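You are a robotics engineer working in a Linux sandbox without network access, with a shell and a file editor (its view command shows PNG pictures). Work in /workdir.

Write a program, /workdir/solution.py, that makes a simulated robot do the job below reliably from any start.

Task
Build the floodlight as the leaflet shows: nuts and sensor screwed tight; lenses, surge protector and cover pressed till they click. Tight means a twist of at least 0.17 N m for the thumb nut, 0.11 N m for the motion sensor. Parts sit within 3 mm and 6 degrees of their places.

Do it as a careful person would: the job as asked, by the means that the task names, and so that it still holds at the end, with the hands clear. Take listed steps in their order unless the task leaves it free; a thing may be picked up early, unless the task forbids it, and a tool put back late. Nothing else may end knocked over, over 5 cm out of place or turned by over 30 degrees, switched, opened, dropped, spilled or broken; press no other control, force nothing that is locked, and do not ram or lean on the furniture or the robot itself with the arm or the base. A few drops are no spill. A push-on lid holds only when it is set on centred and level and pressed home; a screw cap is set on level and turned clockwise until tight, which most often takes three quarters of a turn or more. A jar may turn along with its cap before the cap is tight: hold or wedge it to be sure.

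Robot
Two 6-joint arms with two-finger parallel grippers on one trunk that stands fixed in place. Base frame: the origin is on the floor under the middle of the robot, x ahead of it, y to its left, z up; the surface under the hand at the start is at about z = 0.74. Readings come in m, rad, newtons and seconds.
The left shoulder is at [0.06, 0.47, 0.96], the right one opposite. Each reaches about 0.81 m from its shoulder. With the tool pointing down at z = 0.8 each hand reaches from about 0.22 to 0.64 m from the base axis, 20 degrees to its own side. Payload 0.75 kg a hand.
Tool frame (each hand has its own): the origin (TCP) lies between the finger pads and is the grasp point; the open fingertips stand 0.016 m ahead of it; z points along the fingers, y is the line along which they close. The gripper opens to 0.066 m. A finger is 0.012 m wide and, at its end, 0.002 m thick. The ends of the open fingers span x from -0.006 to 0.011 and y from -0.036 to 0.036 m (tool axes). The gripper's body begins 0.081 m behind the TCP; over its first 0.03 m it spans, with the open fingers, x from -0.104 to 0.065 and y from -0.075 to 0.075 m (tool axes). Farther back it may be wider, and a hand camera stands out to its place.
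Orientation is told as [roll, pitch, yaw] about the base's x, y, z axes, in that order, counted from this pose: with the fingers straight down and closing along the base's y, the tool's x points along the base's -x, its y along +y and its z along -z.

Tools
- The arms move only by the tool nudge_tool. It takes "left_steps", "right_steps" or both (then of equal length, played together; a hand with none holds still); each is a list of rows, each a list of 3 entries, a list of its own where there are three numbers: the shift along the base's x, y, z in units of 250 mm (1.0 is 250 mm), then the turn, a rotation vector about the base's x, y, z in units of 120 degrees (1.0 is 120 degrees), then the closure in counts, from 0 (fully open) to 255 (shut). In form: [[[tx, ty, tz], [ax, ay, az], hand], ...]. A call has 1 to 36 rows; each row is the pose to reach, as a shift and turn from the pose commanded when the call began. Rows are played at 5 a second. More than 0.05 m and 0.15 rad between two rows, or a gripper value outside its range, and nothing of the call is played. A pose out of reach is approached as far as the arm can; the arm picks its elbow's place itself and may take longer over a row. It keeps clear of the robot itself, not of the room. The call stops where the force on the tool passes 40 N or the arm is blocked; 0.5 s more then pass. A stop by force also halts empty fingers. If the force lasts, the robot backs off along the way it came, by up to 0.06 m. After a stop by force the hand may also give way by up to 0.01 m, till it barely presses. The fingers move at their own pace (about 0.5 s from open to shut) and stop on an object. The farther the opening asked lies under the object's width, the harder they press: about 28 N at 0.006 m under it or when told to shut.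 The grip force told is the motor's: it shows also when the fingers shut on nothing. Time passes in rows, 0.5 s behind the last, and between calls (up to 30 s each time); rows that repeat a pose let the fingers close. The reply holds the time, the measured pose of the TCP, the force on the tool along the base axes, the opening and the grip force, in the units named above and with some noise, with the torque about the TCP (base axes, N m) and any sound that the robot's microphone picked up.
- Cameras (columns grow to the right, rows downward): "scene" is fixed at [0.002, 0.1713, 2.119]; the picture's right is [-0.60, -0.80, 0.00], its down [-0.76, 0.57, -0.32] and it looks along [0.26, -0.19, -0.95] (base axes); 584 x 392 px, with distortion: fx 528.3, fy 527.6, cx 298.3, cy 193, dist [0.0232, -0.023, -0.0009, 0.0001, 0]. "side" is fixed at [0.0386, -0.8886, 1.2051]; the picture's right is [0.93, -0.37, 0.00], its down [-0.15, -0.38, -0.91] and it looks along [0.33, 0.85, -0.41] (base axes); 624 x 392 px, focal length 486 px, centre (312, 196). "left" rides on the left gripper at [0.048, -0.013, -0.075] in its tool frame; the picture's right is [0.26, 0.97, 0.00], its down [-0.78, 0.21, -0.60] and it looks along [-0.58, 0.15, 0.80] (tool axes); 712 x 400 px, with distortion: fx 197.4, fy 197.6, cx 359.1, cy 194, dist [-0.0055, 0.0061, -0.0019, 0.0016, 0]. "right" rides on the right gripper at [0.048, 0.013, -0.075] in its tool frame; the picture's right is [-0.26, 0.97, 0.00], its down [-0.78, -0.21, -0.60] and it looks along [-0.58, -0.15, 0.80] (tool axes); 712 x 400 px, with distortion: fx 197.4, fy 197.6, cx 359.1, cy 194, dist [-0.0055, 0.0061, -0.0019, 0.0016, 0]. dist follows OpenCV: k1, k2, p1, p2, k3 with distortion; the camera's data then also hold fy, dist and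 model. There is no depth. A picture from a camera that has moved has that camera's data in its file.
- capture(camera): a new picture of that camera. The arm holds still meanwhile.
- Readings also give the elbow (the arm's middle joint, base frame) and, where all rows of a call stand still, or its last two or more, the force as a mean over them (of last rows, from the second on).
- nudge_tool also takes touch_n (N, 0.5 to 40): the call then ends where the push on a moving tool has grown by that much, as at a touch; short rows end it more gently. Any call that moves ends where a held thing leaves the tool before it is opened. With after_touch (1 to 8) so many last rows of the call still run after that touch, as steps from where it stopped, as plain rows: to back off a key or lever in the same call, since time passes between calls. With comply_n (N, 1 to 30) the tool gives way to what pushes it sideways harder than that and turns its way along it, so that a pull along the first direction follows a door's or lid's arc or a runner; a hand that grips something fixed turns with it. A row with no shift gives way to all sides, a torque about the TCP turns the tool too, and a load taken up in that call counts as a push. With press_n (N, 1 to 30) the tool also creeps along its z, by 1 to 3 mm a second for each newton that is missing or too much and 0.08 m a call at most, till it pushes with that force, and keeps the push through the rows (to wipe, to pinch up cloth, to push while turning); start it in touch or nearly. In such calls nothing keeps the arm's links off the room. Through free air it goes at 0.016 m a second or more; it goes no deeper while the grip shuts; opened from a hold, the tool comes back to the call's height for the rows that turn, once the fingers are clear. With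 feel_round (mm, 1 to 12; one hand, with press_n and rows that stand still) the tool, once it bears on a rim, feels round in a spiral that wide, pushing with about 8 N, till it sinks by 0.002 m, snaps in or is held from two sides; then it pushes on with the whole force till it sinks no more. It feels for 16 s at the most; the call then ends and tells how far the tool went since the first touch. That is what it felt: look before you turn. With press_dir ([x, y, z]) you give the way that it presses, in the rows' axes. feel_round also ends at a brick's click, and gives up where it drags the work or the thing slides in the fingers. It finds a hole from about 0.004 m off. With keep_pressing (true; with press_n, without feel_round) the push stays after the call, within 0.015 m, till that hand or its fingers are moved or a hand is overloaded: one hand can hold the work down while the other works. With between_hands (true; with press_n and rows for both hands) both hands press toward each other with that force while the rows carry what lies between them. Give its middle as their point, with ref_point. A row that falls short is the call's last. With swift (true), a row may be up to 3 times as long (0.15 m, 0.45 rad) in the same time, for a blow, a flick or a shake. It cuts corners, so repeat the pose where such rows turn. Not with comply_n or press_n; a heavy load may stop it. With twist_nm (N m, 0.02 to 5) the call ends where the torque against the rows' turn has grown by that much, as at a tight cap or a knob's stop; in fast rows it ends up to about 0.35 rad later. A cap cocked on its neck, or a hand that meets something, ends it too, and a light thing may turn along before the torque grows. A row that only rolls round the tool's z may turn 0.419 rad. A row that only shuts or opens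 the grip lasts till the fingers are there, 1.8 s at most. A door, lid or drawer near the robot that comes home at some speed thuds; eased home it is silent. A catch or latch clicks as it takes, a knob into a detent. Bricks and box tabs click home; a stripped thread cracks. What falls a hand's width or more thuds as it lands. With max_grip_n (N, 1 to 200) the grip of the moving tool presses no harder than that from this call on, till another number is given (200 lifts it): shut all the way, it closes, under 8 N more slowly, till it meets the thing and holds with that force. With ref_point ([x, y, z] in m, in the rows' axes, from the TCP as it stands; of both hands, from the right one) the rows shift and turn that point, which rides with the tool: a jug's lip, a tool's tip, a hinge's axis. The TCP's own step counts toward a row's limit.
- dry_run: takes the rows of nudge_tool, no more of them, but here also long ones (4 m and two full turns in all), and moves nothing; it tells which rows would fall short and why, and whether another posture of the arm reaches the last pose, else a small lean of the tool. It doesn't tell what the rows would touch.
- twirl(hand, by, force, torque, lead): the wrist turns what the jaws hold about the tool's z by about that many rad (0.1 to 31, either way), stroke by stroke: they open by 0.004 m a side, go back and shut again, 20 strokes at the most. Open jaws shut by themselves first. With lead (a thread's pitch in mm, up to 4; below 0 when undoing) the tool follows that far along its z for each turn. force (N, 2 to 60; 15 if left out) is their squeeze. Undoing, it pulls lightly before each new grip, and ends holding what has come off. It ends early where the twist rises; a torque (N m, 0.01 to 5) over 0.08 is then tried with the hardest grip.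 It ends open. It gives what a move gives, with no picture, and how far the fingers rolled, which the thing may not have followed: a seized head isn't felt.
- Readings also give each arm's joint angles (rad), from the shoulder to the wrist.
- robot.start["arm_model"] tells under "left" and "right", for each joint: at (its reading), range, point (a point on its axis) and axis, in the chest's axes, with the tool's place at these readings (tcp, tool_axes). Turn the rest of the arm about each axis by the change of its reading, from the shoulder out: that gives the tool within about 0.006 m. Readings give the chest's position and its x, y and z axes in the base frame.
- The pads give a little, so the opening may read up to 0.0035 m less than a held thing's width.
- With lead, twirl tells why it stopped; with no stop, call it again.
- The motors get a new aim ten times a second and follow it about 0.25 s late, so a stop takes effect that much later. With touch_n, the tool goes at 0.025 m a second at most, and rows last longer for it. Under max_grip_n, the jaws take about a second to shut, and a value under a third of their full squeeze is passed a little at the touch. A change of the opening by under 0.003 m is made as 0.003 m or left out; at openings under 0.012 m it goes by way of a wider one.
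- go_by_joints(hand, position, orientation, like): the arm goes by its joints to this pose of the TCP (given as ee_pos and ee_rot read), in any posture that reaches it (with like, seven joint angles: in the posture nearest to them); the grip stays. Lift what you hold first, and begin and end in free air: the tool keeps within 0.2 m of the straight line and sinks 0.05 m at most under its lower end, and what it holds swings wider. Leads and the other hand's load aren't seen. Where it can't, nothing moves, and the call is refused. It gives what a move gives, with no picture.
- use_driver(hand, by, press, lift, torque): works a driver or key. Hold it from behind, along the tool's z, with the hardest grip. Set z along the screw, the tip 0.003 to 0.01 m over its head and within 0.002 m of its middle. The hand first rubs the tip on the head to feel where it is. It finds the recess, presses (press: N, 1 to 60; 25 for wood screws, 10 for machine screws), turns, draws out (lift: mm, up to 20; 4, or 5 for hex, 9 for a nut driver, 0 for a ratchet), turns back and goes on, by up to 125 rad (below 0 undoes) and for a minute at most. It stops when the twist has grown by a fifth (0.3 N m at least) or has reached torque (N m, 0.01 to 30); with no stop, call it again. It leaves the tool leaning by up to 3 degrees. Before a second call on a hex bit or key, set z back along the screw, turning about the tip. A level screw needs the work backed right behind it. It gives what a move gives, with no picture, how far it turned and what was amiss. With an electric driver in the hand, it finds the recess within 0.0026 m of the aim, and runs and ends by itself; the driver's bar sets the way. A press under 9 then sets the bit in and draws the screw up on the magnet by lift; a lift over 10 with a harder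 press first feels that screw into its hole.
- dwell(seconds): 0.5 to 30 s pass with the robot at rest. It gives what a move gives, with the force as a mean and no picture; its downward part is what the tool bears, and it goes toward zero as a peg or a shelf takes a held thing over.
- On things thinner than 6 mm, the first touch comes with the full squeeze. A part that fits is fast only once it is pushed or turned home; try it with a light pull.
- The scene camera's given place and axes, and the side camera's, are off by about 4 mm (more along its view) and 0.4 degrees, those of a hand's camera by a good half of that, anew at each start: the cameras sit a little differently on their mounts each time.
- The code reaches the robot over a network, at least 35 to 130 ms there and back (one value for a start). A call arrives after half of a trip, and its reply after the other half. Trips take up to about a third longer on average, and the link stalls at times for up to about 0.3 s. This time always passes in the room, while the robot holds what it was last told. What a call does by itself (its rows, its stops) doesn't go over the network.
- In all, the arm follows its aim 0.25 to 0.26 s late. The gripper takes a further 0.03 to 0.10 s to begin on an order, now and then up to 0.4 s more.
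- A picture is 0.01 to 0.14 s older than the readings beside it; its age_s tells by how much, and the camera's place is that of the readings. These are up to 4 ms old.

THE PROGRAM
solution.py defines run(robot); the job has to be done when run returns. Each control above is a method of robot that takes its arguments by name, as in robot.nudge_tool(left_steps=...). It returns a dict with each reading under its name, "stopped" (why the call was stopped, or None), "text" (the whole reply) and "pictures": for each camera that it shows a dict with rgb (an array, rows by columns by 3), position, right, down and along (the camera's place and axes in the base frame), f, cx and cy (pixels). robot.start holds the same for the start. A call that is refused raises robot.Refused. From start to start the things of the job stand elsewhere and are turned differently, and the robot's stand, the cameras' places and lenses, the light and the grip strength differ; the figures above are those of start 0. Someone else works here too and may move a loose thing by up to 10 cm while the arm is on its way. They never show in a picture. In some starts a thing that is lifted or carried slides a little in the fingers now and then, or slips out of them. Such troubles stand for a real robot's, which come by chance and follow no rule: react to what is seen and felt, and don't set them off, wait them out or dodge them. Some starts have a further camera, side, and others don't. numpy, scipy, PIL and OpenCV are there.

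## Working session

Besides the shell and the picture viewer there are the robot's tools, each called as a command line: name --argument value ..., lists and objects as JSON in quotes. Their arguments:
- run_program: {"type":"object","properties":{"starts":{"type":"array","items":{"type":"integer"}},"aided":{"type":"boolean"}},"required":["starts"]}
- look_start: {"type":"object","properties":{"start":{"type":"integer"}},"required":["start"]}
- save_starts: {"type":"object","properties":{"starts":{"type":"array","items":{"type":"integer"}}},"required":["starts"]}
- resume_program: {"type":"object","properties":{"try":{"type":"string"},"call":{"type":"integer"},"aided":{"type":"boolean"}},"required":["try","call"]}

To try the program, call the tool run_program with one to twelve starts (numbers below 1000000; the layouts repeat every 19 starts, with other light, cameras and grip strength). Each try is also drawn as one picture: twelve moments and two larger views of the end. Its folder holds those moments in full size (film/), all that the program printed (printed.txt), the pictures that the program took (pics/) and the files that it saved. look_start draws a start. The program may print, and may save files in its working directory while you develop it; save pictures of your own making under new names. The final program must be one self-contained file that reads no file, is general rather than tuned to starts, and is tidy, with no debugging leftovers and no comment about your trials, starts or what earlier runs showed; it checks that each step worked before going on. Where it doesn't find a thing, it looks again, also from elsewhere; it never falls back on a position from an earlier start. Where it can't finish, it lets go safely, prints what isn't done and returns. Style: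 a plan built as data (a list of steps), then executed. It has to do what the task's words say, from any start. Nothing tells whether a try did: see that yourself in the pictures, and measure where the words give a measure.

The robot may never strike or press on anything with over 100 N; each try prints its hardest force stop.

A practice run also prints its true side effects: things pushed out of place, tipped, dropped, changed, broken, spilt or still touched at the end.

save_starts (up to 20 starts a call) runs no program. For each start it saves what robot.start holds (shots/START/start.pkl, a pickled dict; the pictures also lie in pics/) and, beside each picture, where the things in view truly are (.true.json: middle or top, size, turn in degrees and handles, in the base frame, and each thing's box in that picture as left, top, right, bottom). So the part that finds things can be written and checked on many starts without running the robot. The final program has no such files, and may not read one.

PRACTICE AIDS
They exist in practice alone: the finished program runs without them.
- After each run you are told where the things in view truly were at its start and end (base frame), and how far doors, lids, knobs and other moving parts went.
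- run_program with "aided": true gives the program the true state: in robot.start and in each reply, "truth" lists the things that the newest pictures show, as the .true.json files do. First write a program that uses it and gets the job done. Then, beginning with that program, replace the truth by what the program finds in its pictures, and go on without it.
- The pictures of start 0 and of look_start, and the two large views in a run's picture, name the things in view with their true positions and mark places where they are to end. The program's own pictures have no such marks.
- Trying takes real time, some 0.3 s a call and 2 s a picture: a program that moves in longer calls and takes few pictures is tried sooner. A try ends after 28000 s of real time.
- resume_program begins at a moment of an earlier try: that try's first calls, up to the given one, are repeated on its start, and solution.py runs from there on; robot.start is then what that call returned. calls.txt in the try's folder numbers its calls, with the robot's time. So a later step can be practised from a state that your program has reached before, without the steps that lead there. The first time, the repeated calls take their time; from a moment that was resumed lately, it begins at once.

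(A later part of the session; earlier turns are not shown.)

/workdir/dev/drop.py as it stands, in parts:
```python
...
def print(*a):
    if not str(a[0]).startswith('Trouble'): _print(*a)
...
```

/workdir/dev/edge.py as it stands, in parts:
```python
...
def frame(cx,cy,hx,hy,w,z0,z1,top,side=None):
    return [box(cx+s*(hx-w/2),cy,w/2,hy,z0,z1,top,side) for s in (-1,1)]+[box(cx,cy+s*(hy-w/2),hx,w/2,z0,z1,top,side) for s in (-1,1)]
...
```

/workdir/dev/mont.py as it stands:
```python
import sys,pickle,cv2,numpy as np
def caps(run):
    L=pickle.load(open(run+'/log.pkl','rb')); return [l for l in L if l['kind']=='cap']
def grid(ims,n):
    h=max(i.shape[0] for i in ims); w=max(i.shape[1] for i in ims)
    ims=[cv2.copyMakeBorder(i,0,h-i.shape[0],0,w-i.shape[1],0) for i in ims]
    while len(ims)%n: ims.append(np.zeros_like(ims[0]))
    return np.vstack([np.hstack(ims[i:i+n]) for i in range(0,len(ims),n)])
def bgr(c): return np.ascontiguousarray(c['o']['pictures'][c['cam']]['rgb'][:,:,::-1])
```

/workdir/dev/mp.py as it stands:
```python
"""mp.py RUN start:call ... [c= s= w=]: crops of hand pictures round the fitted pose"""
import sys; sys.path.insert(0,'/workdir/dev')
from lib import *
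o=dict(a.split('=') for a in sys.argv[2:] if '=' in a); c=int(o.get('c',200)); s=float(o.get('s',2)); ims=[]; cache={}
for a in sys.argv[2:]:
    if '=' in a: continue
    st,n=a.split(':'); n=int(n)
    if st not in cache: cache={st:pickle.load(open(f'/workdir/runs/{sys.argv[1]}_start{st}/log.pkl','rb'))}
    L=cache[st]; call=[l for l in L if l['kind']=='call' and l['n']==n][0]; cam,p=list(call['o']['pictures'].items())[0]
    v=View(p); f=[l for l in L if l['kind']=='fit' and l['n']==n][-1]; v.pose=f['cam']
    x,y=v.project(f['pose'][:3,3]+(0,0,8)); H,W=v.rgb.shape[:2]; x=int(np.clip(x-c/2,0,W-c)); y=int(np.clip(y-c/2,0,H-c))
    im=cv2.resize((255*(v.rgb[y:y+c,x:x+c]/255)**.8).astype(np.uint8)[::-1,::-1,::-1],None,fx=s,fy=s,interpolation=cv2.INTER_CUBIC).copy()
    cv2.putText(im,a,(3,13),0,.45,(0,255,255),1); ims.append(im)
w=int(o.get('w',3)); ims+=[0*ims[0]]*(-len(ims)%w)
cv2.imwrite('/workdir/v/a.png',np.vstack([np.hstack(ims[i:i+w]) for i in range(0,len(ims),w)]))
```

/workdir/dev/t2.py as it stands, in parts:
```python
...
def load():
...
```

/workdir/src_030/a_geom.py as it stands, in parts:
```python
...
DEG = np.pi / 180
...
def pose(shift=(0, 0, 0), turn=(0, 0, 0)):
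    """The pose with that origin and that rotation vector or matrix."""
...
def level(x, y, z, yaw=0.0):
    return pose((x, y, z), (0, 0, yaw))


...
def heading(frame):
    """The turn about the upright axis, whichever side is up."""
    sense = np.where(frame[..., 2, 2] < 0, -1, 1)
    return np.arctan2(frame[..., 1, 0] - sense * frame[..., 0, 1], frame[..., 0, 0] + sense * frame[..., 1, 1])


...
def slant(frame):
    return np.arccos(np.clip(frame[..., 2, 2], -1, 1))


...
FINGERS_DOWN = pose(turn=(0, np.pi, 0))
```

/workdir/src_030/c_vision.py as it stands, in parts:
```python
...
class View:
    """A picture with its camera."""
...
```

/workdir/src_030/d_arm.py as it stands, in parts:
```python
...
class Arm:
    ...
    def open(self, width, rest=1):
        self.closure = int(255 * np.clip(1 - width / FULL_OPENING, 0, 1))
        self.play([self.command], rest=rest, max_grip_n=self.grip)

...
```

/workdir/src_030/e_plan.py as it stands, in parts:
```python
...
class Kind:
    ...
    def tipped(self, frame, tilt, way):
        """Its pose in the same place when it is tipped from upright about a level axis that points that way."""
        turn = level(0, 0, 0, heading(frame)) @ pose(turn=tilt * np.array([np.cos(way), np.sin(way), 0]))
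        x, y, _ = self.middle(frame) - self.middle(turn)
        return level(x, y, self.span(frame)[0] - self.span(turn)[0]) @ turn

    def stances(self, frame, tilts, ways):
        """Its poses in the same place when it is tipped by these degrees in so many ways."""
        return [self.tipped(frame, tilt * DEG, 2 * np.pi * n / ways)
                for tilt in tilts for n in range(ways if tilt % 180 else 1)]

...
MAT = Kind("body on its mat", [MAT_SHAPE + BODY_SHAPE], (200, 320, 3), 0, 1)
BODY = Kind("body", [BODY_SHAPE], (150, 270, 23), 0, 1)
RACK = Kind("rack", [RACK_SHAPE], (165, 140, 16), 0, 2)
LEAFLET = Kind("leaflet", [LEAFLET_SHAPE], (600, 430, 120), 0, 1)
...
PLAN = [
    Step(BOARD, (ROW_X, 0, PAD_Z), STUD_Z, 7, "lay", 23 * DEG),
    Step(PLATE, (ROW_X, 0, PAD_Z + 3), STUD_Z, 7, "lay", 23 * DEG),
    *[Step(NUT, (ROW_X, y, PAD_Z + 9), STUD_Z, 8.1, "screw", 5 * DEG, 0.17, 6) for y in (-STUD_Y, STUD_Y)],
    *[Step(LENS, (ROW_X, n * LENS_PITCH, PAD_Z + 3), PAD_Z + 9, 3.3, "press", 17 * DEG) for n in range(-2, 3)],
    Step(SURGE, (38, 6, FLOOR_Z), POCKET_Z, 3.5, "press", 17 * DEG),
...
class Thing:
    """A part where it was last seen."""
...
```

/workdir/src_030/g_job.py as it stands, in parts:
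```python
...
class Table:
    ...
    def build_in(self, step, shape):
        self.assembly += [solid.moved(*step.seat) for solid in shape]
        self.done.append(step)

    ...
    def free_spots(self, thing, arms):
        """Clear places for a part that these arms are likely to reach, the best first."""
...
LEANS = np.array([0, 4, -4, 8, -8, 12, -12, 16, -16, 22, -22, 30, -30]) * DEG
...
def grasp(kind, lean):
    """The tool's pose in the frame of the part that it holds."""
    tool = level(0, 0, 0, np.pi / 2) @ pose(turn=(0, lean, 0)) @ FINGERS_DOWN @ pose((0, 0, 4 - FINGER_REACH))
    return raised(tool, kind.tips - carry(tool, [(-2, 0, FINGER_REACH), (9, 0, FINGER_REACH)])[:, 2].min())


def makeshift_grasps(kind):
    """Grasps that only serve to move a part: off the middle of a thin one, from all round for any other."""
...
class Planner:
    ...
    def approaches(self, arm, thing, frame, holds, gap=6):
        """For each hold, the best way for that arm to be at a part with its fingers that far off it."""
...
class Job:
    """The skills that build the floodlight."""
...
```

```bash
cd /workdir && ./lg 030_start78 6 9 " mv | st |open|fit body|fit lens" | cut -c1-170 | head -130
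```

```text
 520 787.4 STEP 6 lens
 522 791.5 SURVEY 7 of 7 [] body [416.4 82.6 0.1] []
 522 791.5 PICK lens [234. -86. 740.] tilt 0 left lean 0 yaw 195.00 cost 6.32
 524 800.1 found 0.92 [234.3 -86.6 739.4] slant 0 true [1. -1.4 0.6 0. -93. ]
 526 804.4 found 0.97 [234.3 -86.9 738.7] slant 0 true [1. -1. 1.3 0. -93. ]
 538 821.2 DROP at row 23 of 27
 539 822.0 TROUBLE the left arm has dropped it
 544 829.0 LANDED ([-202, 32, -4], 90)
 544 829.0 SURVEY 7 of 7 BAD [('lens', array([730., -600.]))] body [416.4 82.6 0.1] []
 544 829.0 PICK lens [730. -600. 740.] tilt 0 right lean 30 yaw -15.00 cost 13.43
 546 837.0 TROUBLE the lens isn't where it was seen
 551 847.9 SURVEY 7 of 7 [] body [416.4 82.6 0.1] []
 551 847.9 PICK lens [214. 114. 740.] tilt 0 left lean 12 yaw 15.00 cost 13.22
 553 855.9 TROUBLE the lens isn't where it was seen
 558 866.5 SURVEY 7 of 7 [] body [416.4 82.6 0.1] []
 558 866.5 PICK lens [214. 114. 740.] tilt 0 left lean 12 yaw 15.00 cost 12.40
 560 875.0 found 0.65 [230.2 144.2 749.1] slant 90 true [-2.9 -10.1 -9.1 0. -152. ]
 560 875.0 PICK lens [230. 144. 749.] tilt 90 left lean 17 yaw -85.65 cost 7.63
 562 887.6 found 0.93 [227.2 134. 738.6] slant 0 true [0.1 0.1 1.4 0. -152. ]
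 562 887.6 PICK lens [227. 134. 739.] tilt 0 left lean 8 yaw -25.65 cost 3.52
 564 895.1 found 0.98 [236.4 131.3 739.2] slant 48 true [-9.1 2.8 0.8 0. -152. ]
 564 895.1 PICK lens [236. 131. 739.] tilt 48 left lean 20 yaw -30.71 cost 6.22
 566 906.5 found 0.94 [234.7 130.3 738.6] slant 48 true [-7.4 3.8 1.4 0. -152. ]
 568 912.8 found 0.85 [235. 130.5 740. ] slant 48 true [-7.7 3.5 -0. 0. -152. ]
 593 933.8 TROUBLE the fingers don't get round the lens
 598 941.2 SURVEY 7 of 7 BAD [('lens', array([430., -600.]))] body [416.4 82.6 0.1] []
 598 941.2 PICK lens [430. -600. 740.] tilt 0 right lean 0 yaw -0.00 cost 1.80
 600 948.6 TROUBLE the lens isn't where it was seen
 605 958.2 SURVEY 7 of 7 BAD [('lens', array([214., 548.]))] body [416.4 82.6 0.1] []
 605 958.2 PICK lens [214. 548. 740.] tilt 0 left lean 0 yaw 180.00 cost 7.33
 607 966.6 TROUBLE the lens isn't where it was seen
 607 966.6 DONE lens true [0.9 -29.5 0. 0. -156. ]
 607 966.6 RESULT 6 lens ([-202, 32, -4], 90) FAILED 6
 610 974.6 STEP 7 lens
 612 980.0 SURVEY 6 of 6 [] body [416.4 82.6 0.1] []
 612 980.0 PICK lens [260. 68. 740.] tilt 0 left lean 0 yaw -60.00 cost 0.36
 614 986.5 found 0.87 [260.4 67.6 739.6] slant 0 true [0.9 -0.5 0.4 0. -7. ]
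 616 992.2 found 0.97 [260.6 67.2 739.2] slant 0 true [0.7 -0.2 0.8 0. -7. ]
 641 1012.2 TROUBLE the fingers don't get round the lens
 646 1020.9 SURVEY 6 of 6 [] body [416.4 82.6 0.1] []
 646 1020.9 PICK lens [262. 68. 740.] tilt 0 left lean 0 yaw -30.00 cost 1.45
 648 1026.9 found 0.77 [258.4 61.5 752.6] slant 141 true [2.9 5.6 -12.6 0. -7. ]
 648 1026.9 PICK lens [258. 61. 753.] tilt 141 left lean 29 yaw 235.52 cost 8.48
 650 1040.2 found 1.00 [259.9 66. 737.6] slant 0 true [1.4 1. 2.4 0. -7. ]
 650 1040.2 PICK lens [260. 66. 738.] tilt 0 left lean 0 yaw 266.06 cost 0.85
 652 1047.5 found 0.92 [260.3 67.3 738.2] slant 0 true [1. -0.2 1.8 0. -7. ]
 654 1052.8 found 0.97 [260.4 67.2 738.6] slant 0 true [0.9 -0.2 1.4 0. -7. ]
 662 1063.6 DROP at row 13 of 14
 663 1064.3 TROUBLE the left arm has dropped it
 668 1071.6 LANDED ([-37, 32, 33], 26)
 668 1071.6 SURVEY 6 of 6 [] body [416.4 82.6 0.1] []
 668 1071.6 PICK lens [218. 64. 740.] tilt 0 left lean 0 yaw 180.00 cost 5.37
 670 1080.9 found 0.76 [213.1 54.2 749.5] slant 90 true [0.8 -1. 2.5 90. 175. ]
 670 1080.9 PICK lens [213. 54. 750.] tilt 90 right lean 31 yaw 111.23 cost 16.98
 673 1101.8 found 0.73 [214.5 54.8 747. ] slant 90 true [-0. -1.7 5. 90. 175. ]
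 675 1107.1 found 0.68 [214. 54.8 747.3] slant 90 true [0.5 -1.7 4.7 90. 175. ]
 687 1118.3 LEFT 5.44
 688 1119.7 PUT [276. -117. 752.] tilt 90
 695 1128.2 LEFT 1.85
 698 1132.6 PICK lens [277. -117. 752.] tilt 90 right lean 37 yaw 90.00 cost 9.15
 700 1140.8 found 0.72 [279.2 -119.6 750.4] slant 90 true [-0.9 0.7 1.6 90. 180. ]
 702 1145.5 found 0.66 [279.2 -119.8 750.1] slant 90 true [-1. 0.9 1.9 90. 180. ]
 709 1152.4 PUT [276. 0. 740.] tilt 0
 713 1160.2 LEFT 9.60
 716 1164.3 PICK lens [279. 3. 740.] tilt 0 left lean 0 yaw -60.00 cost 1.31
 719 1174.3 found 0.92 [277.5 3.1 739.5] slant 0 true [0.8 -1.1 0.5 0. -117. ]
 721 1179.6 TROUBLE the lens isn't where it was seen
 726 1187.6 SURVEY 6 of 6 [] body [416.4 82.6 0.1] []
 726 1187.6 PICK lens [256. 82. 740.] tilt 0 left lean 4 yaw 15.00 cost 3.19
 728 1193.8 found 0.92 [255.7 82. 739.4] slant 0 true [-0.5 0.1 0.6 0. -117. ]
 730 1199.2 found 1.00 [255.9 82.3 738.9] slant 0 true [-0.7 -0.2 1.1 0. -117. ]
 737 1208.4 held [0.7 -0. 26.3] part [-35.7 31.2 67.1 0.3 0.2 -164.8] true [0.1 0.4 0.9 1. 154. ]
 739 1210.1 held [0.7 -0.1 26.2] part [-35.2 30.5 56.8 0.2 -0.1 -165. ] true [0.3 0.3 0.2 1. 154. ]
 749 1218.2 LEFT 22.45
 751 1219.7 held [1.9 0.1 26. ] part [-35.7 27. 55.4 0.1 -0.7 -165.1] true [-0.1 -0.5 1.6 12. 156. ]
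 761 1228.4 LEFT 21.41
 763 1230.2 held [2.5 0.2 25.8] part [-36.1 26.4 55.3 0.2 -0.2 -165.3] true [0.5 -1.1 0.7 17. 157. ]
 773 1238.8 LEFT 20.95
 775 1240.4 held [2.7 0.3 25.6] part [-36.1 27.4 55.4 0.2 0. -165. ] true [0.6 -2. 0.6 17. 158. ]
 785 1249.0 LEFT 20.78
 787 1250.7 held [2.8 0.3 25.5] part [-36.7 27.4 55.1 0. 0.1 -165.1] true [0. -1. 0.9 19. 158. ]
 797 1259.3 LEFT 21.43
 799 1260.8 held [2.9 0.2 25.4] part [-36.5 27. 55.1 0.2 -0. -164.9] true [1. -1.9 0.9 19. 158. ]
 809 1269.5 LEFT 21.13
 811 1271.2 held [2.9 0.3 25.4] part [-37.4 27.7 55.3 0.3 0.2 -165.2] true [-0. -1.7 0.7 20. 158. ]
 811 1271.2 TROUBLE the lens doesn't go in
 811 1271.2 PUT [276. 72. 740.] tilt 0
 816 1278.1 LEFT 7.85
 824 1289.8 SURVEY 6 of 6 [] body [415.8 83.1 0.1] []
 824 1289.8 PICK lens [272. 78. 740.] tilt 0 left lean 4 yaw -45.00 cost 1.49
 826 1296.0 found 0.87 [270.6 77.4 739.6] slant 0 true [0.7 -0.3 0.4 0. 172. ]
 828 1301.2 found 0.99 [271.1 77.1 739. ] slant 0 true [0.2 -0.1 1. 0. 172. ]
 834 1308.1 held [0.5 -0. 25.9] part [-37.9 30.8 66.6 0.3 0. -165. ] true [0.4 0.4 1.4 0. 142. ]
 836 1309.8 held [0.6 -0. 25.8] part [-37.5 30.5 56.8 0.3 0.1 -165. ] true [-0.2 -0.2 1.2 0. 142. ]
 846 1318.2 LEFT 24.08
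 848 1319.8 TROUBLE the lens sits askew in the fingers
 848 1319.8 PUT [288. 144. 740.] tilt 0
 855 1328.5 LEFT 4.00
 863 1340.0 SURVEY 6 of 6 [] body [415.9 83.2 0.1] []
 863 1340.0 PICK lens [220. 126. 740.] tilt 0 left lean 12 yaw 195.00 cost 7.12
 865 1348.5 found 0.96 [219. 125. 739.1] slant 0 true [0.2 -0.9 0.9 0. -145. ]
 867 1353.1 found 1.00 [218.8 125. 738.3] slant 0 true [0.5 -0.9 1.7 0. -145. ]
 874 1362.7 held [3.9 0.1 27.1] part [-37. 31.7 65.3 -0.1 -0.2 164.5] true [0.3 -0.3 -26.3 26. 33. ]
 876 1364.3 held [4. 0.1 27.1] part [-36.4 31.2 56. -0.2 -0.4 165. ] true [0.4 0.4 1. 0. -85. ]
 886 1372.5 LEFT 23.44
 888 1374.1 TROUBLE the lens sits askew in the fingers
 888 1374.1 DONE lens true [0.1 1.4 2. 24. 33. ]
 888 1374.1 RESULT 7 lens ([-37, 32, 33], 26) FAILED 6
 888 1374.1 PUT [276. 72. 740.] tilt 0
 894 1382.5 LEFT 4.14
 900 1390.5 STEP 8 lens
 902 1394.2 SURVEY 5 of 5 [] body [416.3 82.8 0.2] []
 902 1394.2 PICK lens [274. 76. 740.] tilt 0 left lean 0 yaw -60.00 cost 0.36
 904 1400.0 found 0.91 [273. 75.9 739.6] slant 0 true [0.3 -0.8 0.4 0. -51. ]
 906 1404.4 found 1.00 [273.5 75.5 738.8] slant 0 true [-0.2 -0.4 1.2 0. -51. ]
 915 1415.0 DROP at row 10 of 13
 916 1415.8 TROUBLE the left arm has dropped it
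 921 1423.6 LANDED ([-68, 45, 23], 79)
 921 1423.6 SURVEY 5 of 5 [] body [416.3 82.8 0.2] []
 921 1423.6 PICK lens [288. 144. 740.] tilt 0 left lean 0 yaw -30.00 cost 0.92
 923 1428.8 found 0.88 [286.5 144.2 739.5] slant 0 true [0.8 -1.1 0.5 0. -175. ]
 925 1433.6 found 0.97 [286.9 143.6 739. ] slant 0 true [0.4 -0.6 1. 0. -175. ]
 931 1441.2 held [0.4 -0.1 25.1] part [-36.8 58.9 67. 0.3 -0.1 -164.8] true [0.3 0.5 1. 0. 140. ]
 933 1442.8 held [0.5 -0.2 25. ] part [-38. 60.1 54.2 -0.4 0.7 -164.9] true [0.2 0.4 0.8 0. 140. ]
 938 1447.3 LEFT 2.41
 939 1448.5 TEXT nudge_tool ['heard: snap']
 942 1453.0 DONE lens true [0.2 0.5 0. 0. 140. ]
 942 1453.0 RESULT 8 lens ([-68, 45, 23], 79) ok 1
```

```bash
cd /workdir && ./lg 030_start75 11 12 "fit body" | sed -n '20,62p' | cut -c1-200; python3 dev/mp.py 030 75:863 73:825 75:845 75:963 78:564 78:648 c=160 s=2.5
```

```text
 951 1579.3 PUT [384. -192. 740.] tilt 0
 952 1584.1 mv r [384. -193. 783.] miss [0.4 -1. 0.6 -0.1 0.1 0.1] e [-2 3 4 -1 4 -4]
 952 1584.1 TROUBLE the gear cover isn't in the fingers
 953 1584.9 st 0 [-0. 0. -0. -0.] e [-2 12 4 -1 3 -3] F [1 2 1]
 954 1586.1 open (32.5,) 32.70 0.00
 955 1587.8 mv r [386. -192. 828.] miss [0.9 1. 0.2 0.1 -0.1 -0.1] e [2 30 11 0 0 2]
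 956 1591.0 mv r [295. -597. 1011.] miss [-4.7 2.7 1.5 -0.3 -0.4 -0. ] e [3 -3 21 -2 -1 3]
 957 1591.0 LANDED ([-22, -290, 0], 90)
 957 1591.0 SURVEY 2 of 2 [] body [427.1 86.3 -2.4] []
 957 1591.0 PICK gear cover [388. -208. 740.] tilt 0 right lean 8 yaw 45.00 cost 2.30
 958 1596.8 mv r [375. -218. 849.] miss [-1.3 1.8 -0.7 -0.3 0.2 -0.2] e [6 9 11 -4 6 14]
 959 1596.8 fit cover/0 0.29 [-4.9 10.2 0.2 -0. -0. 0.6]
 959 1596.8 found 0.84 [382.4 -192.1 764.1] slant 90 true [-0.2 0.1 -0.1 90. -134. ]
 959 1596.8 PICK gear cover [382. -192. 764.] tilt 90 right lean 7 yaw 45.57 cost 3.08
 960 1603.3 mv r [385. -209. 851.] miss [1. 2.6 -0.3 0. -0.2 -0.1] e [3 10 8 -3 -1 9]
 961 1603.3 fit cover/0 0.92 [0.3 0.1 -0.2 -0. -0. -0.1]
 961 1603.3 found 0.92 [382.4 -191.8 763.8] slant 90 true [-0.2 -0.2 0.2 90. -134. ]
 962 1607.8 mv r [396. -200. 812.] miss [0.9 0.6 -0.5 -0.2 -0.1 -0.1] e [0 9 11 -7 1 8]
 963 1607.8 fit cover/0 0.99 [-0.3 -0.3 0.2 0.1 -0. -0.1]
 963 1607.8 found 0.99 [382.3 -192.1 764.2] slant 90 true [-0.1 0.1 -0.2 90. -134. ]
 964 1609.8 mv r [395. -200. 778.] miss [0.3 0.4 0.6 -0.1 -0.2 -0.1] e [3 3 4 -6 -1 8]
 965 1610.5 st [0. -0.1 -0. -0.1] e [3 5 3 -9 1 13] F [0 0 4]
 966 1611.3 st 0 [-1. -0.3 -0.2 0. ] e [3 12 3 -5 6 9] F [-4 -3 0]
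 967 1612.9 open (0,) 22.20 33.20
 967 1612.9 TROUBLE the gear cover isn't in the fingers
 968 1613.7 st 0 [0.1 -0. 0. 0. ] e [1 12 4 -2 4 5] F [0 -1 1]
 969 1615.0 open (30.2,) 30.20 0.10
 970 1616.8 mv r [394. -201. 817.] miss [0.4 0.7 -0.6 0. -0.3 0.1] e [0 29 17 -4 -6 2]
 971 1620.2 mv r [295. -598. 1013.] miss [-4.7 2.1 2.6 -0.4 -0.7 -0.1] e [1 -6 20 -1 -2 1]
 972 1620.2 SURVEY 2 of 2 [] body [427.1 86.3 -2.4] []
 972 1620.2 PICK gear cover [400. -216. 740.] tilt 0 right lean 0 yaw 45.00 cost 2.41
 973 1625.9 mv r [389. -228. 851.] miss [0.1 -1. 0.6 0.1 -0. -0.1] e [-4 1 19 1 -1 -2]
 974 1625.9 fit cover/0 0.29 [8.6 6.2 -0.1 -0. -0. 0.6]
 974 1625.9 found 0.98 [392.9 -201.8 763.7] slant 90 true [-0.7 -0.2 0.3 90. -134. ]
 974 1625.9 PICK gear cover [393. -202. 764.] tilt 90 right lean 8 yaw 45.56 cost 4.72
 975 1632.3 mv r [395. -221. 851.] miss [0.5 0.2 -0.3 -0.2 0.3 -0.2] e [1 32 -4 -1 9 3]
 976 1632.3 fit cover/0 0.89 [-0.3 0.1 -0.3 0. 0. -0. ]
 976 1632.3 found 0.89 [392.8 -201.5 763.9] slant 90 true [-0.6 -0.4 0.1 90. -134. ]
 977 1636.7 mv r [406. -211. 815.] miss [0.4 -0.4 2.4 0. 0.1 -0. ] e [-4 0 13 3 9 -4]
 978 1636.7 fit cover/0 0.99 [-0.1 -0.2 0.2 0. -0. -0. ]
 978 1636.7 found 0.99 [392.8 -201.8 764. ] slant 90 true [-0.6 -0.1 -0. 90. -134. ]
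 979 1638.6 mv r [406. -211. 778.] miss [1.1 0. 1.3 -0.2 0.1 -0.2] e [1 5 -3 -5 10 7]
 980 1639.4 st [1.2 -0.3 -0.2 -0.3] e [0 4 0 -10 2 13] F [2 2 5]
```

View /workdir/v/a.png

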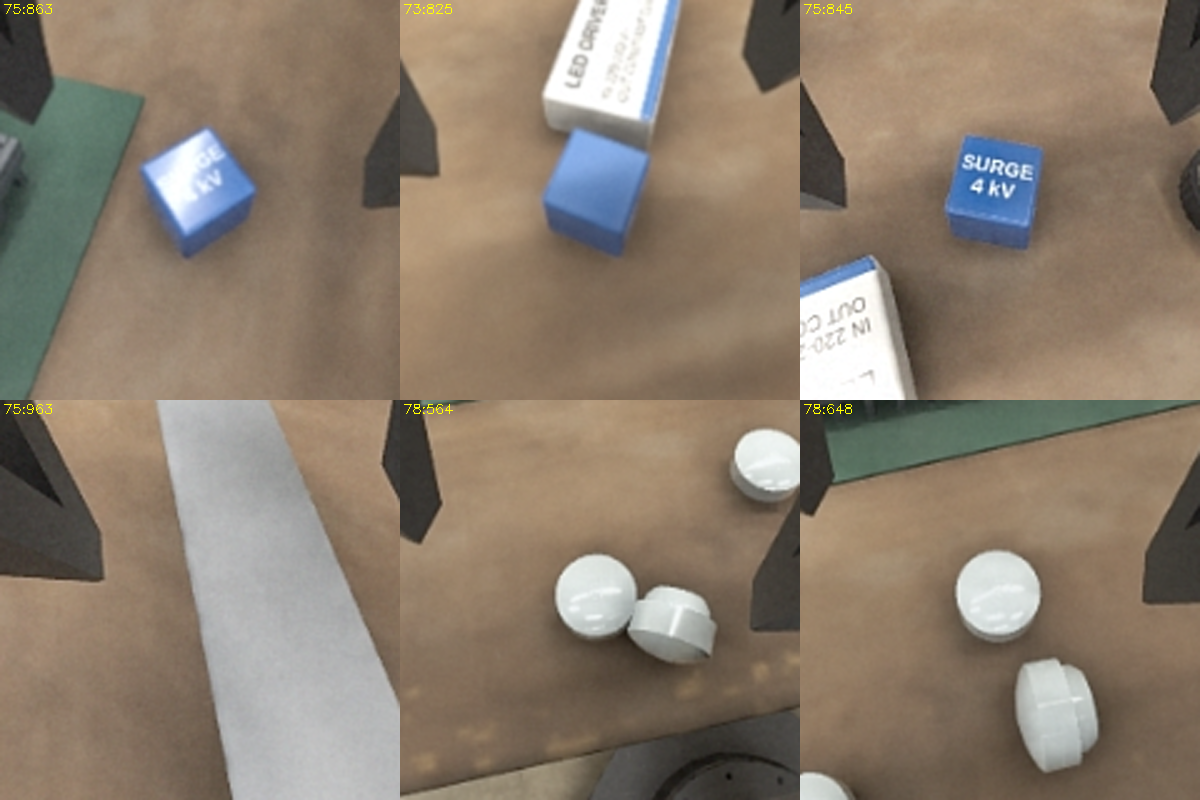

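```bash
cd /workdir/dev && cat > st.py <<'E'
"""rebuild a Job as of a logged call"""
from lib import *
class R: pass
def job_at(run,n):
    L=pickle.load(open(f'/workdir/runs/{run}/log.pkl','rb')); r=R(); r.start=L[0]['o']; j=Job(r); t=j.table
    l=[l for l in L if l['kind']=='state' and l['n']<n][-1]; S=l['state']
    for a,s in zip(j.arms,S['arms']): vars(a).update(s)
    t.body=Thing(BODY,S['body']); t.mat=Thing(MAT,S['mat']); t.leaflet=S['leaflet'] is not None and Thing(LEAFLET,S['leaflet']) or None; t.rack=Thing(RACK,S['rack'])
    for i in S['done']: t.build_in(PLAN[i],PLAN[i].kind.looks[0])
    j.step=PLAN[l['step']]
    sc=[c for c in L if c['kind']=='call' and 'scene' in c['o']['pictures'] and l['n']<c['n']<=n]
    return j,[View(c['o']['pictures']['scene']) for c in sc],L
def survey(j,views):
    j.close_ups=lambda:iter(())
    for v in views:
        j.overview=lambda:v; th=j.survey(j.step.kind)
    return th
E
cat > p3.py <<'E'
from st import *
for run,n,tilt,yaw in (('030_start74',1000,0,None),('030_start73',869,0,None),('030_start75',861,180,-42),('030_start73',823,180,-36),('030_start76',835,90,None)):
    j,V,L=job_at(run,n); th=survey(j,V); k=th.kind
    if yaw: th.pose=level(*th.pose[:3,3],yaw*DEG)
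    if tilt: th.pose=k.tipped(th.pose,tilt*DEG,np.pi/2)
    print(run,k.name,th.pose[:3,3],heading(th.pose)/DEG,slant(th.pose)/DEG)
    holds=[grasp(k,l) for l in LEANS]+makeshift_grasps(k)
    for a in j.arms:
        w=j.planner.approaches(a,th,th.pose,holds); print('  ',a.name,[(i,round(slant(x.frame@x.hold@FINGERS_DOWN)/DEG),round(x.cost)) for i,x in enumerate(w) if x.cost<1e9])
    if tilt:
        for spot in j.table.free_spots(th,j.arms):
            print('  spot',spot[:2,3],round(heading(spot)/DEG),[[(a.name[0],i) for a in j.arms for i,x in enumerate(j.planner.approaches(a,th,s,holds)) if x.cost<200 and slant(x.frame@x.hold@FINGERS_DOWN)>.6] for s in k.stances(spot,(0,90),4)])
E
python3 p3.py 2>&1 | sed "s/[(']//g; s/), /,/g; s/, / /g" | cut -c1-260
```

```text
030_start74 gear cover [264. -56. 740.] 0.0 0.0
   left []
   right []
030_start73 lamp driver [ 375.52 -207.41  743.  ] 85.26315789473684 0.0
   left []
   right []
030_start75 surge protector [296.  -38.  764.1] 138.0 180.0
   left [13 8 5,14 23 9,35 22 7,36 8 3)]
   right [13 8 3,14 23 8,15 37 56,33 52 71,34 38 11,35 22 7,36 8 2)]
  spot [276.   0.] 23 [[r 22,r 27)] [r 21,r 28)] [] [r 16,r 33)] []]
  spot [276.   0.] 0 [[l 27,r 27)] [] [l 21,r 21)] [] [l 33,r 33)]]
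  spot [276.   0.] 68 [[l 22,l 27,r 22,r 27)] [r 21,r 28)] [l 21,l 28)] [r 16,r 33)] [l 16,l 33)]]
  spot [276.   0.] 45 [[l 22,r 22,r 27)] [r 21,r 28)] [l 28)] [r 16,r 33)] [l 16)]]
  spot [276.  36.] 0 [[] [] [] [] []]
  spot [276.  36.] 23 [[r 22,r 27)] [r 21,r 28)] [] [r 16,r 33)] []]
  spot [276.  36.] 45 [[l 22,r 22,r 27)] [r 21,r 28)] [l 28)] [r 16,r 33)] [l 16)]]
  spot [276. -36.] 0 [[r 22)] [] [r 28)] [] [r 16)]]
  spot [276.  36.] 68 [[l 22,l 27,r 22,r 27)] [l 21,r 21,r 28)] [l 21,l 28)] [l 33,r 16,r 33)] [l 16,l 33)]]
  spot [276. -36.] 23 [[l 22,r 22,r 27)] [r 21,r 28)] [l 28)] [r 16,r 33)] [l 16)]]
030_start73 surge protector [ 272.  -310.   764.1] 144.0 180.0
   left []
   right [13 8 3,14 23 6,15 37 16,34 38 26,35 22 11,36 8 3)]
  spot [276.   0.] 0 [[] [] [] [] []]
  spot [276.   0.] 23 [[l 27,r 22)] [r 28)] [l 21)] [r 16)] [l 33)]]
  spot [276.   0.] 45 [[l 22,l 27,r 22)] [r 28)] [l 21,l 28)] [r 16)] [l 16,l 33)]]
  spot [276.   0.] 68 [[l 22,l 27,r 27)] [r 21)] [l 21,l 28)] [r 33)] [l 16,l 33)]]
  spot [276.  36.] 23 [[l 22,l 27,r 22)] [r 28)] [l 21,l 28)] [r 16)] [l 16,l 33)]]
  spot [276.  36.] 45 [[l 21,l 22,l 27,r 22)] [r 28)] [l 21,l 27,l 28)] [r 16)] [l 15,l 16,l 33)]]
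  spot [276.  36.] 68 [[l 22,l 27,r 27)] [l 21,r 21)] [l 21,l 28)] [l 33,r 33)] [l 16,l 33)]]
  spot [276.  36.] 0 [[l 22)] [] [l 28)] [] [l 16)]]
  spot [276. -36.] 0 [[r 27)] [] [r 21)] [] [r 33)]]
  spot [276. -36.] 23 [[l 22,l 27,r 22,r 27)] [r 21,r 28)] [l 21,l 28,r 21)] [r 16,r 33)] [l 16,l 33,r 33)]]
030_start76 gear cover [281.86 -73.74 764.  ] 157.5 90.0
   left [37 8 8,38 23 11,39 37 15,48 8 16,49 7 8,50 22 11,51 37 15,60 8 16,70 38 9,71 23 6,72 8 4,82 38 9,83 22 6,84 8 4)]
   right [37 8 2,38 23 6,39 37 16,48 8 2,49 7 2,50 22 6,51 37 16,60 8 2)]
  spot [276.   0.] 0 [[] [l 40,l 52,l 69,l 81,r 40,r 52,r 69,r 81)] [] [l 45,l 57,l 64,l 76,r 45,r 57,r 64,r 76)] []]
  spot [276. -36.] 0 [[] [r 40,r 52,r 69,r 70,r 81,r 82)] [] [r 45,r 46,r 57,r 58,r 64,r 76)] []]
  spot [276.  36.] 0 [[] [l 40,l 52,l 69,l 70,l 81,l 82)] [] [l 45,l 46,l 57,l 58,l 64,l 76)] []]
  spot [276.  72.] 0 [[l 27)] [l 21,l 40,l 52,l 69,l 70,l 81,l 82,r 28)] [l 39,l 51)] [l 33,l 45,l 46,l 57,l 58,l 64,l 76,r 16)] [l 63,l 75)]]
  spot [276. -72.] 0 [[r 27)] [l 16,r 33,r 40,r 52,r 69,r 70,r 81,r 82)] [r 63,r 75)] [l 28,r 21,r 45,r 46,r 57,r 58,r 64,r 76)] [r 39,r 51)]]
  spot [ 276. -108.] 0 [[l 22,r 27)] [l 16,r 33,r 40,r 52,r 69,r 70,r 81,r 82)] [l 46,l 58,r 63,r 75)] [l 28,r 21,r 45,r 46,r 57,r 58,r 64,r 76)] [l 70,l 82,r 39,r 51)]]
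  spot [276. 108.] 0 [[l 27,r 22)] [l 21,l 40,l 52,l 69,l 70,l 81,l 82,r 28)] [l 39,l 51,r 70,r 82)] [l 33,l 45,l 46,l 57,l 58,l 64,l 76,r 16)] [l 63,l 75,r 46,r 58)]]
  spot [240.   0.] 0 [[] [l 40,l 52,l 69,l 81,r 40,r 52,r 69,r 81)] [] [l 45,l 57,l 64,l 76,r 45,r 57,r 64,r 76)] []]
  spot [240. -36.] 0 [[] [l 40,l 52,l 69,l 81,r 40,r 52,r 69,r 81)] [] [l 45,l 57,l 64,l 76,r 45,r 57,r 64,r 76)] []]
  spot [240.  36.] 0 [[] [l 40,l 52,l 69,l 81,r 40,r 52,r 69,r 81)] [] [l 45,l 57,l 64,l 76,r 45,r 57,r 64,r 76)] []]
```

```bash
cd /workdir && ./lg 030_start78 11 13 " mv | st |open|fit body" | cut -c1-150 | head -70; ./lg 030_start75 0 2 " mv | st |open|fit b|fit p" | cut -c1-150 | head -90
```

```text
1060 1662.8 STEP 11 gear cover
1062 1667.7 SURVEY 2 of 2 [] body [415.9 82.8 0.2] []
1062 1667.7 PICK gear cover [604. -240. 740.] tilt 0 right lean 16 yaw 90.00 cost 9.91
1064 1674.0 fit cover/0 0.91 [0.9 0.9 2. 0.3 0. -4.6]
1064 1674.0 found 0.91 [604.9 -239.3 742. ] slant 0 true [-1.6 -2.6 -2. 0. -95. ]
1066 1675.6 fit cover/0 0.93 [0. -0.9 -0.4 0.5 0.5 -0.1]
1066 1675.6 found 0.93 [605.1 -240.5 741.6] slant 0 true [-1.8 -1.4 -1.6 0. -95. ]
1070 1680.1 PUT [276. 36. 740.] tilt 0
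1072 1686.5 DROP at row 20 of 29
1073 1687.2 TROUBLE the right arm has dropped it
1078 1695.8 LANDED ([-137, -127, 0], 180)
1078 1695.8 SURVEY 2 of 2 [] body [415.9 82.8 0.2] []
1078 1695.8 PICK gear cover [280. -44. 740.] tilt 0 left lean 0 yaw -82.50 cost 2.45
1080 1701.3 fit cover/0 0.66 [1.6 0.3 -0.1 0.2 -0. 0.8]
1080 1701.3 found 1.00 [278.5 -44.3 769.5] slant 180 true [0.8 -0.6 0.5 180. -82. ]
1080 1701.3 TROUBLE no hand can take the gear cover to its seat
1082 1711.1 SURVEY 2 of 2 [] body [415.9 82.8 0.2] []
1082 1711.1 PICK gear cover [280. -44. 740.] tilt 0 left lean 4 yaw -82.50 cost 2.13
1084 1716.7 fit cover/0 0.63 [1.9 -0.8 -0.1 0.3 -0. 0.8]
1084 1716.7 found 0.96 [278.1 -43.2 769.6] slant 180 true [1.2 -1.7 0.4 180. -82. ]
1084 1716.7 TROUBLE no hand can take the gear cover to its seat
1086 1726.4 SURVEY 2 of 2 [] body [415.9 82.8 0.2] []
1086 1726.4 PICK gear cover [280. -44. 740.] tilt 0 left lean 4 yaw -82.50 cost 4.18
1088 1732.0 fit cover/0 0.66 [1.7 -0.1 -0.6 0.1 -0. 0.8]
1088 1732.0 found 1.00 [278.3 -44. 769.1] slant 180 true [1. -0.9 0.9 180. -82. ]
1088 1732.0 TROUBLE no hand can take the gear cover to its seat
1090 1741.6 SURVEY 2 of 2 BAD [('gear cover', array([180., 532.]))] body [415.9 82.8 0.2] []
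1090 1741.6 TROUBLE no hand can take the gear cover to its seat
1091 1741.6 SURVEY 2 of 2 BAD [('gear cover', array([500., -600.]))] body [415.9 82.8 0.2] []
1091 1741.6 PICK gear cover [500. -600. 740.] tilt 0 right lean 4 yaw 45.00 cost 3.86
1093 1758.7 fit cover/0 0.19 [-17.7 -8.1 0.1 -0.1 -0. -44.8]
1093 1758.7 TROUBLE the gear cover isn't where it was seen
1093 1758.7 DONE gear cover true [-174.5 -176.3 -23. 180. -82. ]
1093 1758.7 RESULT 11 cover ([-137, -127, 0], 180) FAILED 6
1093 1758.7 STEP 12 motion sensor
1095 1766.0 SURVEY 1 of 1 [] body [415.9 82.8 0.2] []
1095 1766.0 PICK motion sensor [346. -180. 740.] tilt 0 right lean 0 yaw 45.00 cost 0.26
1097 1772.5 fit sensor/0 0.94 [1.4 1.4 -0.6 -0. 0. -0. ]
1097 1772.5 found 0.94 [348. -180. 739.4] slant 0 true [-2.7 -0.9 0.6 0. -38. ]
1099 1773.7 fit sensor/0 0.95 [0. 0.1 0.3 -0.2 0.1 -0. ]
1099 1773.7 found 0.95 [348.2 -180. 739.7] slant 0 true [-2.9 -1. 0.3 0. -38. ]
1103 1778.3 PUT [276. -36. 740.] tilt 0
1105 1780.9 DROP at row 1 of 14
1106 1781.6 TROUBLE the right arm has dropped it
1111 1788.9 LANDED ([-73, -266, 0], 0)
1111 1788.9 SURVEY 1 of 1 [] body [415.9 82.8 0.2] []
1111 1788.9 PICK motion sensor [342. -180. 740.] tilt 0 right lean 0 yaw 45.00 cost 0.87
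1113 1795.2 fit sensor/0 0.94 [3.8 1.5 -0.6 -0. 0. -0. ]
1113 1795.2 found 0.94 [345.7 -181.6 739.4] slant 0 true [-2.4 -1.3 0.6 0. -38. ]
1115 1800.5 fit sensor/0 0.95 [-0.1 0.1 0.4 -0.2 0.1 -0. ]
1115 1800.5 found 0.95 [345.8 -181.4 739.8] slant 0 true [-2.5 -1.5 0.2 0. -38. ]
1119 1805.1 PUT [276. 0. 740.] tilt 0
1123 1812.1 LEFT 17.56
1126 1816.8 PICK motion sensor [276. -2. 740.] tilt 0 left lean 8 yaw -75.00 cost 3.08
1129 1826.8 fit sensor/0 0.84 [3.5 2.3 0.1 -0. -0. 0. ]
1129 1826.8 found 0.84 [273.6 -5.4 740.1] slant 0 true [-0.3 1.5 1.9 0. -37. ]
1131 1832.2 fit sensor/0 0.82 [-0.2 -0.3 0.7 -0.1 -0. 0. ]
1131 1832.2 found 0.82 [273.8 -5.1 740.8] slant 0 true [-0.5 1.2 1.2 0. -37. ]
1156 1853.6 TROUBLE the fingers don't get round the motion sensor
1161 1861.2 SURVEY 1 of 1 [] body [415.9 82.8 0.2] []
1161 1861.2 PICK motion sensor [268. -20. 740.] tilt 0 left lean 8 yaw 240.00 cost 3.49
1163 1869.8 fit sensor/0 0.81 [0.4 -15.6 -0.9 -0. -0. 0. ]
1163 1869.8 found 0.81 [275.5 -6.3 739.1] slant 0 true [0.8 0.4 2.9 0. -36. ]
1163 1869.8 PICK motion sensor [275. -6. 739.] tilt 0 left lean 8 yaw 255.00 cost 3.06
1165 1878.3 fit sensor/0 0.87 [-0.5 0.6 0.4 -0.1 -0. 0. ]
1165 1878.3 found 0.87 [275.8 -7.1 739.6] slant 0 true [0.5 1.2 2.4 0. -36. ]
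1167 1883.6 fit sensor/0 0.85 [-0.2 -0.1 0.9 0. 0. 0. ]
1167 1883.6 found 0.85 [276. -7.1 740.5] slant 0 true [0.2 1.1 1.5 0. -36. ]
1192 1905.2 TROUBLE the fingers don't get round the motion sensor
1197 1913.8 SURVEY 1 of 1 BAD [('motion sensor', array([290., -32.]))] body [415.9 82.8 0.2] []
 26 57.4 STEP 0 diode board
 28 61.5 SURVEY 13 of 13 [] body [424.9 88.5 -0.4] []
 28 61.5 PICK diode board [396. 352. 756.] tilt 0 left lean 0 yaw -0.00 cost 0.21
 30 66.8 found 0.99 [395.3 350. 756.6] slant 0 true [-0.4 0.5 -0.6 0. 0. ]
 32 68.6 found 0.99 [396. 350.6 756.4] slant 0 true [-1. -0. -0.4 0. 0. ]
 43 80.9 DROP at row 6 of 19
 44 81.7 TROUBLE the left arm has dropped it
 49 88.4 LANDED ([-33, 220, 0], 22)
 49 88.4 SURVEY 13 of 13 [] body [424.9 88.5 -0.4] []
 49 88.4 PICK diode board [395. 309. 745.] tilt 14 left lean 14 yaw -0.00 cost 26.76
 51 95.0 found 0.91 [393.3 309.2 749. ] slant 0 true [-0.4 -0.6 -0.5 22. 0. ]
 51 95.0 PICK diode board [393. 309. 749.] tilt 0 left lean 0 yaw -0.66 cost 1.58
 53 98.1 found 0.99 [393.2 308.9 748.9] slant 21 true [-0.3 0.2 -0.3 22. 0. ]
 53 98.1 PICK diode board [393. 309. 749.] tilt 21 left lean 21 yaw -0.69 cost 24.03
 55 101.9 found 0.87 [392.8 308.6 751.5] slant 0 true [0.2 -0.1 -3. 22. 0. ]
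 55 101.9 PICK diode board [393. 309. 752.] tilt 0 left lean 0 yaw -0.66 cost 0.64
 57 104.8 found 0.99 [393.3 309.1 749. ] slant 21 true [-0.4 -0. -0.4 22. 0. ]
 57 104.8 PICK diode board [393. 309. 749.] tilt 21 left lean 22 yaw -0.67 cost 23.48
 59 108.6 found 0.90 [389.8 308.7 751.6] slant 0 true [3.1 -0.2 -3.1 22. 0. ]
 59 108.6 PICK diode board [390. 309. 752.] tilt 0 left lean 0 yaw -0.70 cost 0.98
 61 111.6 found 0.99 [393.7 309.1 749.2] slant 22 true [-0.8 0. -0.6 22. 0. ]
 61 111.6 PICK diode board [394. 309. 749.] tilt 22 left lean 22 yaw -0.69 cost 22.89
 63 115.6 found 0.86 [392.7 308.5 751.6] slant 0 true [0.2 -0. -3.1 22. 0. ]
 63 115.6 PICK diode board [393. 309. 752.] tilt 0 left lean 0 yaw -0.61 cost 1.58
 65 118.7 found 0.98 [393.3 309.1 749.3] slant 22 true [-0.4 0. -0.7 22. 0. ]
 65 118.7 PICK diode board [393. 309. 749.] tilt 22 left lean 22 yaw -0.67 cost 22.71
 67 122.7 found 0.87 [393. 308.5 751.2] slant 0 true [-0. -0. -2.7 22. 0. ]
 67 122.7 PICK diode board [393. 309. 751.] tilt 0 left lean 0 yaw -0.63 cost 1.54
 69 126.0 found 0.98 [393.6 309. 749. ] slant 22 true [-0.7 0. -0.4 22. 0. ]
 69 126.0 PICK diode board [394. 309. 749.] tilt 22 left lean 22 yaw -0.68 cost 24.52
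 71 130.3 found 0.88 [392.7 308.6 751.7] slant 0 true [0.2 -0. -3.2 22. 0. ]
 71 130.3 PICK diode board [393. 309. 752.] tilt 0 left lean 0 yaw -0.63 cost 0.40
 73 133.5 found 0.98 [393.5 309. 749.7] slant 22 true [-0.6 0.1 -1.1 22. 0. ]
 73 133.5 PICK diode board [394. 309. 750.] tilt 22 left lean 22 yaw -0.69 cost 22.26
 75 137.7 found 0.87 [392.6 308.7 751.5] slant 0 true [0.3 -0.2 -3. 22. 0. ]
 75 137.7 PICK diode board [393. 309. 752.] tilt 0 left lean 0 yaw -0.64 cost 1.35
 77 140.8 found 0.99 [393.5 308.8 749. ] slant 22 true [-0.6 0.3 -0.4 22. 0. ]
 77 140.8 TROUBLE the diode board doesn't get to a place from where it can be built in
 79 145.3 SURVEY 13 of 13 [] body [424.9 88.5 -0.4] []
 79 145.3 PICK diode board [395. 309. 745.] tilt 14 left lean 15 yaw -0.00 cost 26.31
 81 151.6 found 0.89 [392.9 309.2 749.1] slant 0 true [0. -0.6 -0.6 22. 0. ]
 81 151.6 PICK diode board [393. 309. 749.] tilt 0 left lean 0 yaw -0.66 cost 0.97
 83 154.6 found 0.98 [393.6 309. 749. ] slant 21 true [-0.6 0.1 -0.4 22. 0. ]
 83 154.6 PICK diode board [394. 309. 749.] tilt 21 left lean 21 yaw -0.69 cost 23.21
 85 158.7 found 0.86 [392.9 308.6 751.6] slant 0 true [0. -0. -3.1 22. 0. ]
 85 158.7 PICK diode board [393. 309. 752.] tilt 0 left lean 0 yaw -0.62 cost 1.53
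 87 162.2 found 0.99 [393.5 309. 749. ] slant 21 true [-0.5 0. -0.4 22. 0. ]
 87 162.2 PICK diode board [393. 309. 749.] tilt 21 left lean 22 yaw -0.70 cost 23.82
 89 166.4 found 0.89 [391.6 308.6 751.6] slant 0 true [1.3 -0.1 -3.1 22. 0. ]
 89 166.4 PICK diode board [392. 309. 752.] tilt 0 left lean 0 yaw -0.70 cost 0.39
 91 169.6 found 0.99 [393.4 309.2 749.4] slant 22 true [-0.5 -0.1 -0.8 22. 0. ]
 91 169.6 PICK diode board [393. 309. 749.] tilt 22 left lean 22 yaw -0.70 cost 23.72
 93 174.3 found 0.86 [393. 308.5 751.5] slant 0 true [-0.1 0. -3. 22. 0. ]
 93 174.3 PICK diode board [393. 309. 751.] tilt 0 left lean 0 yaw -0.61 cost 0.41
 95 177.4 found 0.99 [393. 309.2 747.7] slant 20 true [-0.1 -0.1 0.9 22. 0. ]
 95 177.4 PICK diode board [393. 309. 748.] tilt 20 left lean 20 yaw -0.76 cost 26.83
 97 181.6 found 0.91 [391.7 308.7 750.5] slant 0 true [1.3 -0.2 -2. 22. 0. ]
 97 181.6 PICK diode board [392. 309. 750.] tilt 0 left lean 4 yaw -0.70 cost 1.57
 99 185.0 found 0.98 [393.3 309. 749.5] slant 22 true [-0.3 0.1 -0.9 22. 0. ]
 99 185.0 PICK diode board [393. 309. 750.] tilt 22 left lean 22 yaw -0.69 cost 24.16
 101 189.5 found 0.87 [392.5 308.8 751.5] slant 0 true [0.4 -0.3 -3. 22. 0. ]
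 101 189.5 PICK diode board [393. 309. 752.] tilt 0 left lean 8 yaw -0.65 cost 3.30
 103 193.1 found 0.99 [390.7 309. 751.2] slant 23 true [2.2 0.1 -2.5 22. 0. ]
 103 193.1 PICK diode board [391. 309. 751.] tilt 23 left lean 23 yaw -0.72 cost 17.83
 105 197.7 found 0.84 [392.5 308.1 752.9] slant 0 true [0.4 0.4 -4.4 22. 0. ]
 105 197.7 PICK diode board [393. 308. 753.] tilt 0 left lean 0 yaw -0.65 cost 3.44
 107 201.1 found 0.98 [393.5 308.8 749.6] slant 22 true [-0.6 0.2 -1. 22. 0. ]
 107 201.1 TROUBLE the diode board doesn't get to a place from where it can be built in
 109 205.6 SURVEY 13 of 13 [] body [424.9 88.5 -0.4] []
 109 205.6 PICK diode board [395. 309. 745.] tilt 14 left lean 15 yaw -0.00 cost 28.86
 111 212.5 found 0.99 [391.1 309.2 749.8] slant 23 true [1.8 -0. -1.1 22. 0. ]
 113 215.5 found 0.98 [393.4 309.6 748.6] slant 22 true [-0.4 -0.5 -0. 22. 0. ]
 120 221.5 LEFT 8.18
 123 229.2 held [0.4 -0.7 18. ] part [-35.7 0.1 75.4 0.2 0.1 -179.5] true [0.8 0.1 -0.4 0. -89. ]
 125 231.0 held [0.3 -0.7 18. ] part [-35.2 -0.5 62.1 -0.5 0. -179.9] true [0.1 -0.2 -0.1 0. -90. ]
 131 236.6 LEFT 18.63
 133 238.6 held [0.2 -0.7 17.9] part [-33.7 -0.5 61.8 -0.3 -0.9 -180. ] true [0.8 -0.1 -0.8 1. -90. ]
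 138 243.2 LEFT 1.05
 142 247.2 DONE diode board true [-0. -0.3 0. 0. -90. ]
 142 247.2 RESULT 0 board ([-33, 220, 0], 22) ok 3
 142 247.2 STEP 1 lens plate
 144 251.9 SURVEY 12 of 12 [] body [424.9 88.5 -0.4] []
 144 251.9 PICK lens plate [396. 428. 756.] tilt 0 left lean 0 yaw -0.00 cost 0.08
 146 256.4 found 0.84 [395.6 425.7 756.5] slant 0 true [-0.7 0.8 -0.5 0. 0. ]
 148 258.8 found 0.86 [396.2 426.4 756.8] slant 0 true [-1.2 0.1 -0.8 0. 0. ]
 154 269.5 DROP at row 19 of 22
 155 270.2 TROUBLE the left arm has dropped it
 160 278.4 LANDED ([-35, 33, 36], 0)
 160 278.4 SURVEY 12 of 12 [] body [424.9 88.5 -0.4] []
 160 278.4 PICK lens plate [392. 122. 784.] tilt 5 left lean 1 yaw -84.38 cost 1.59
```

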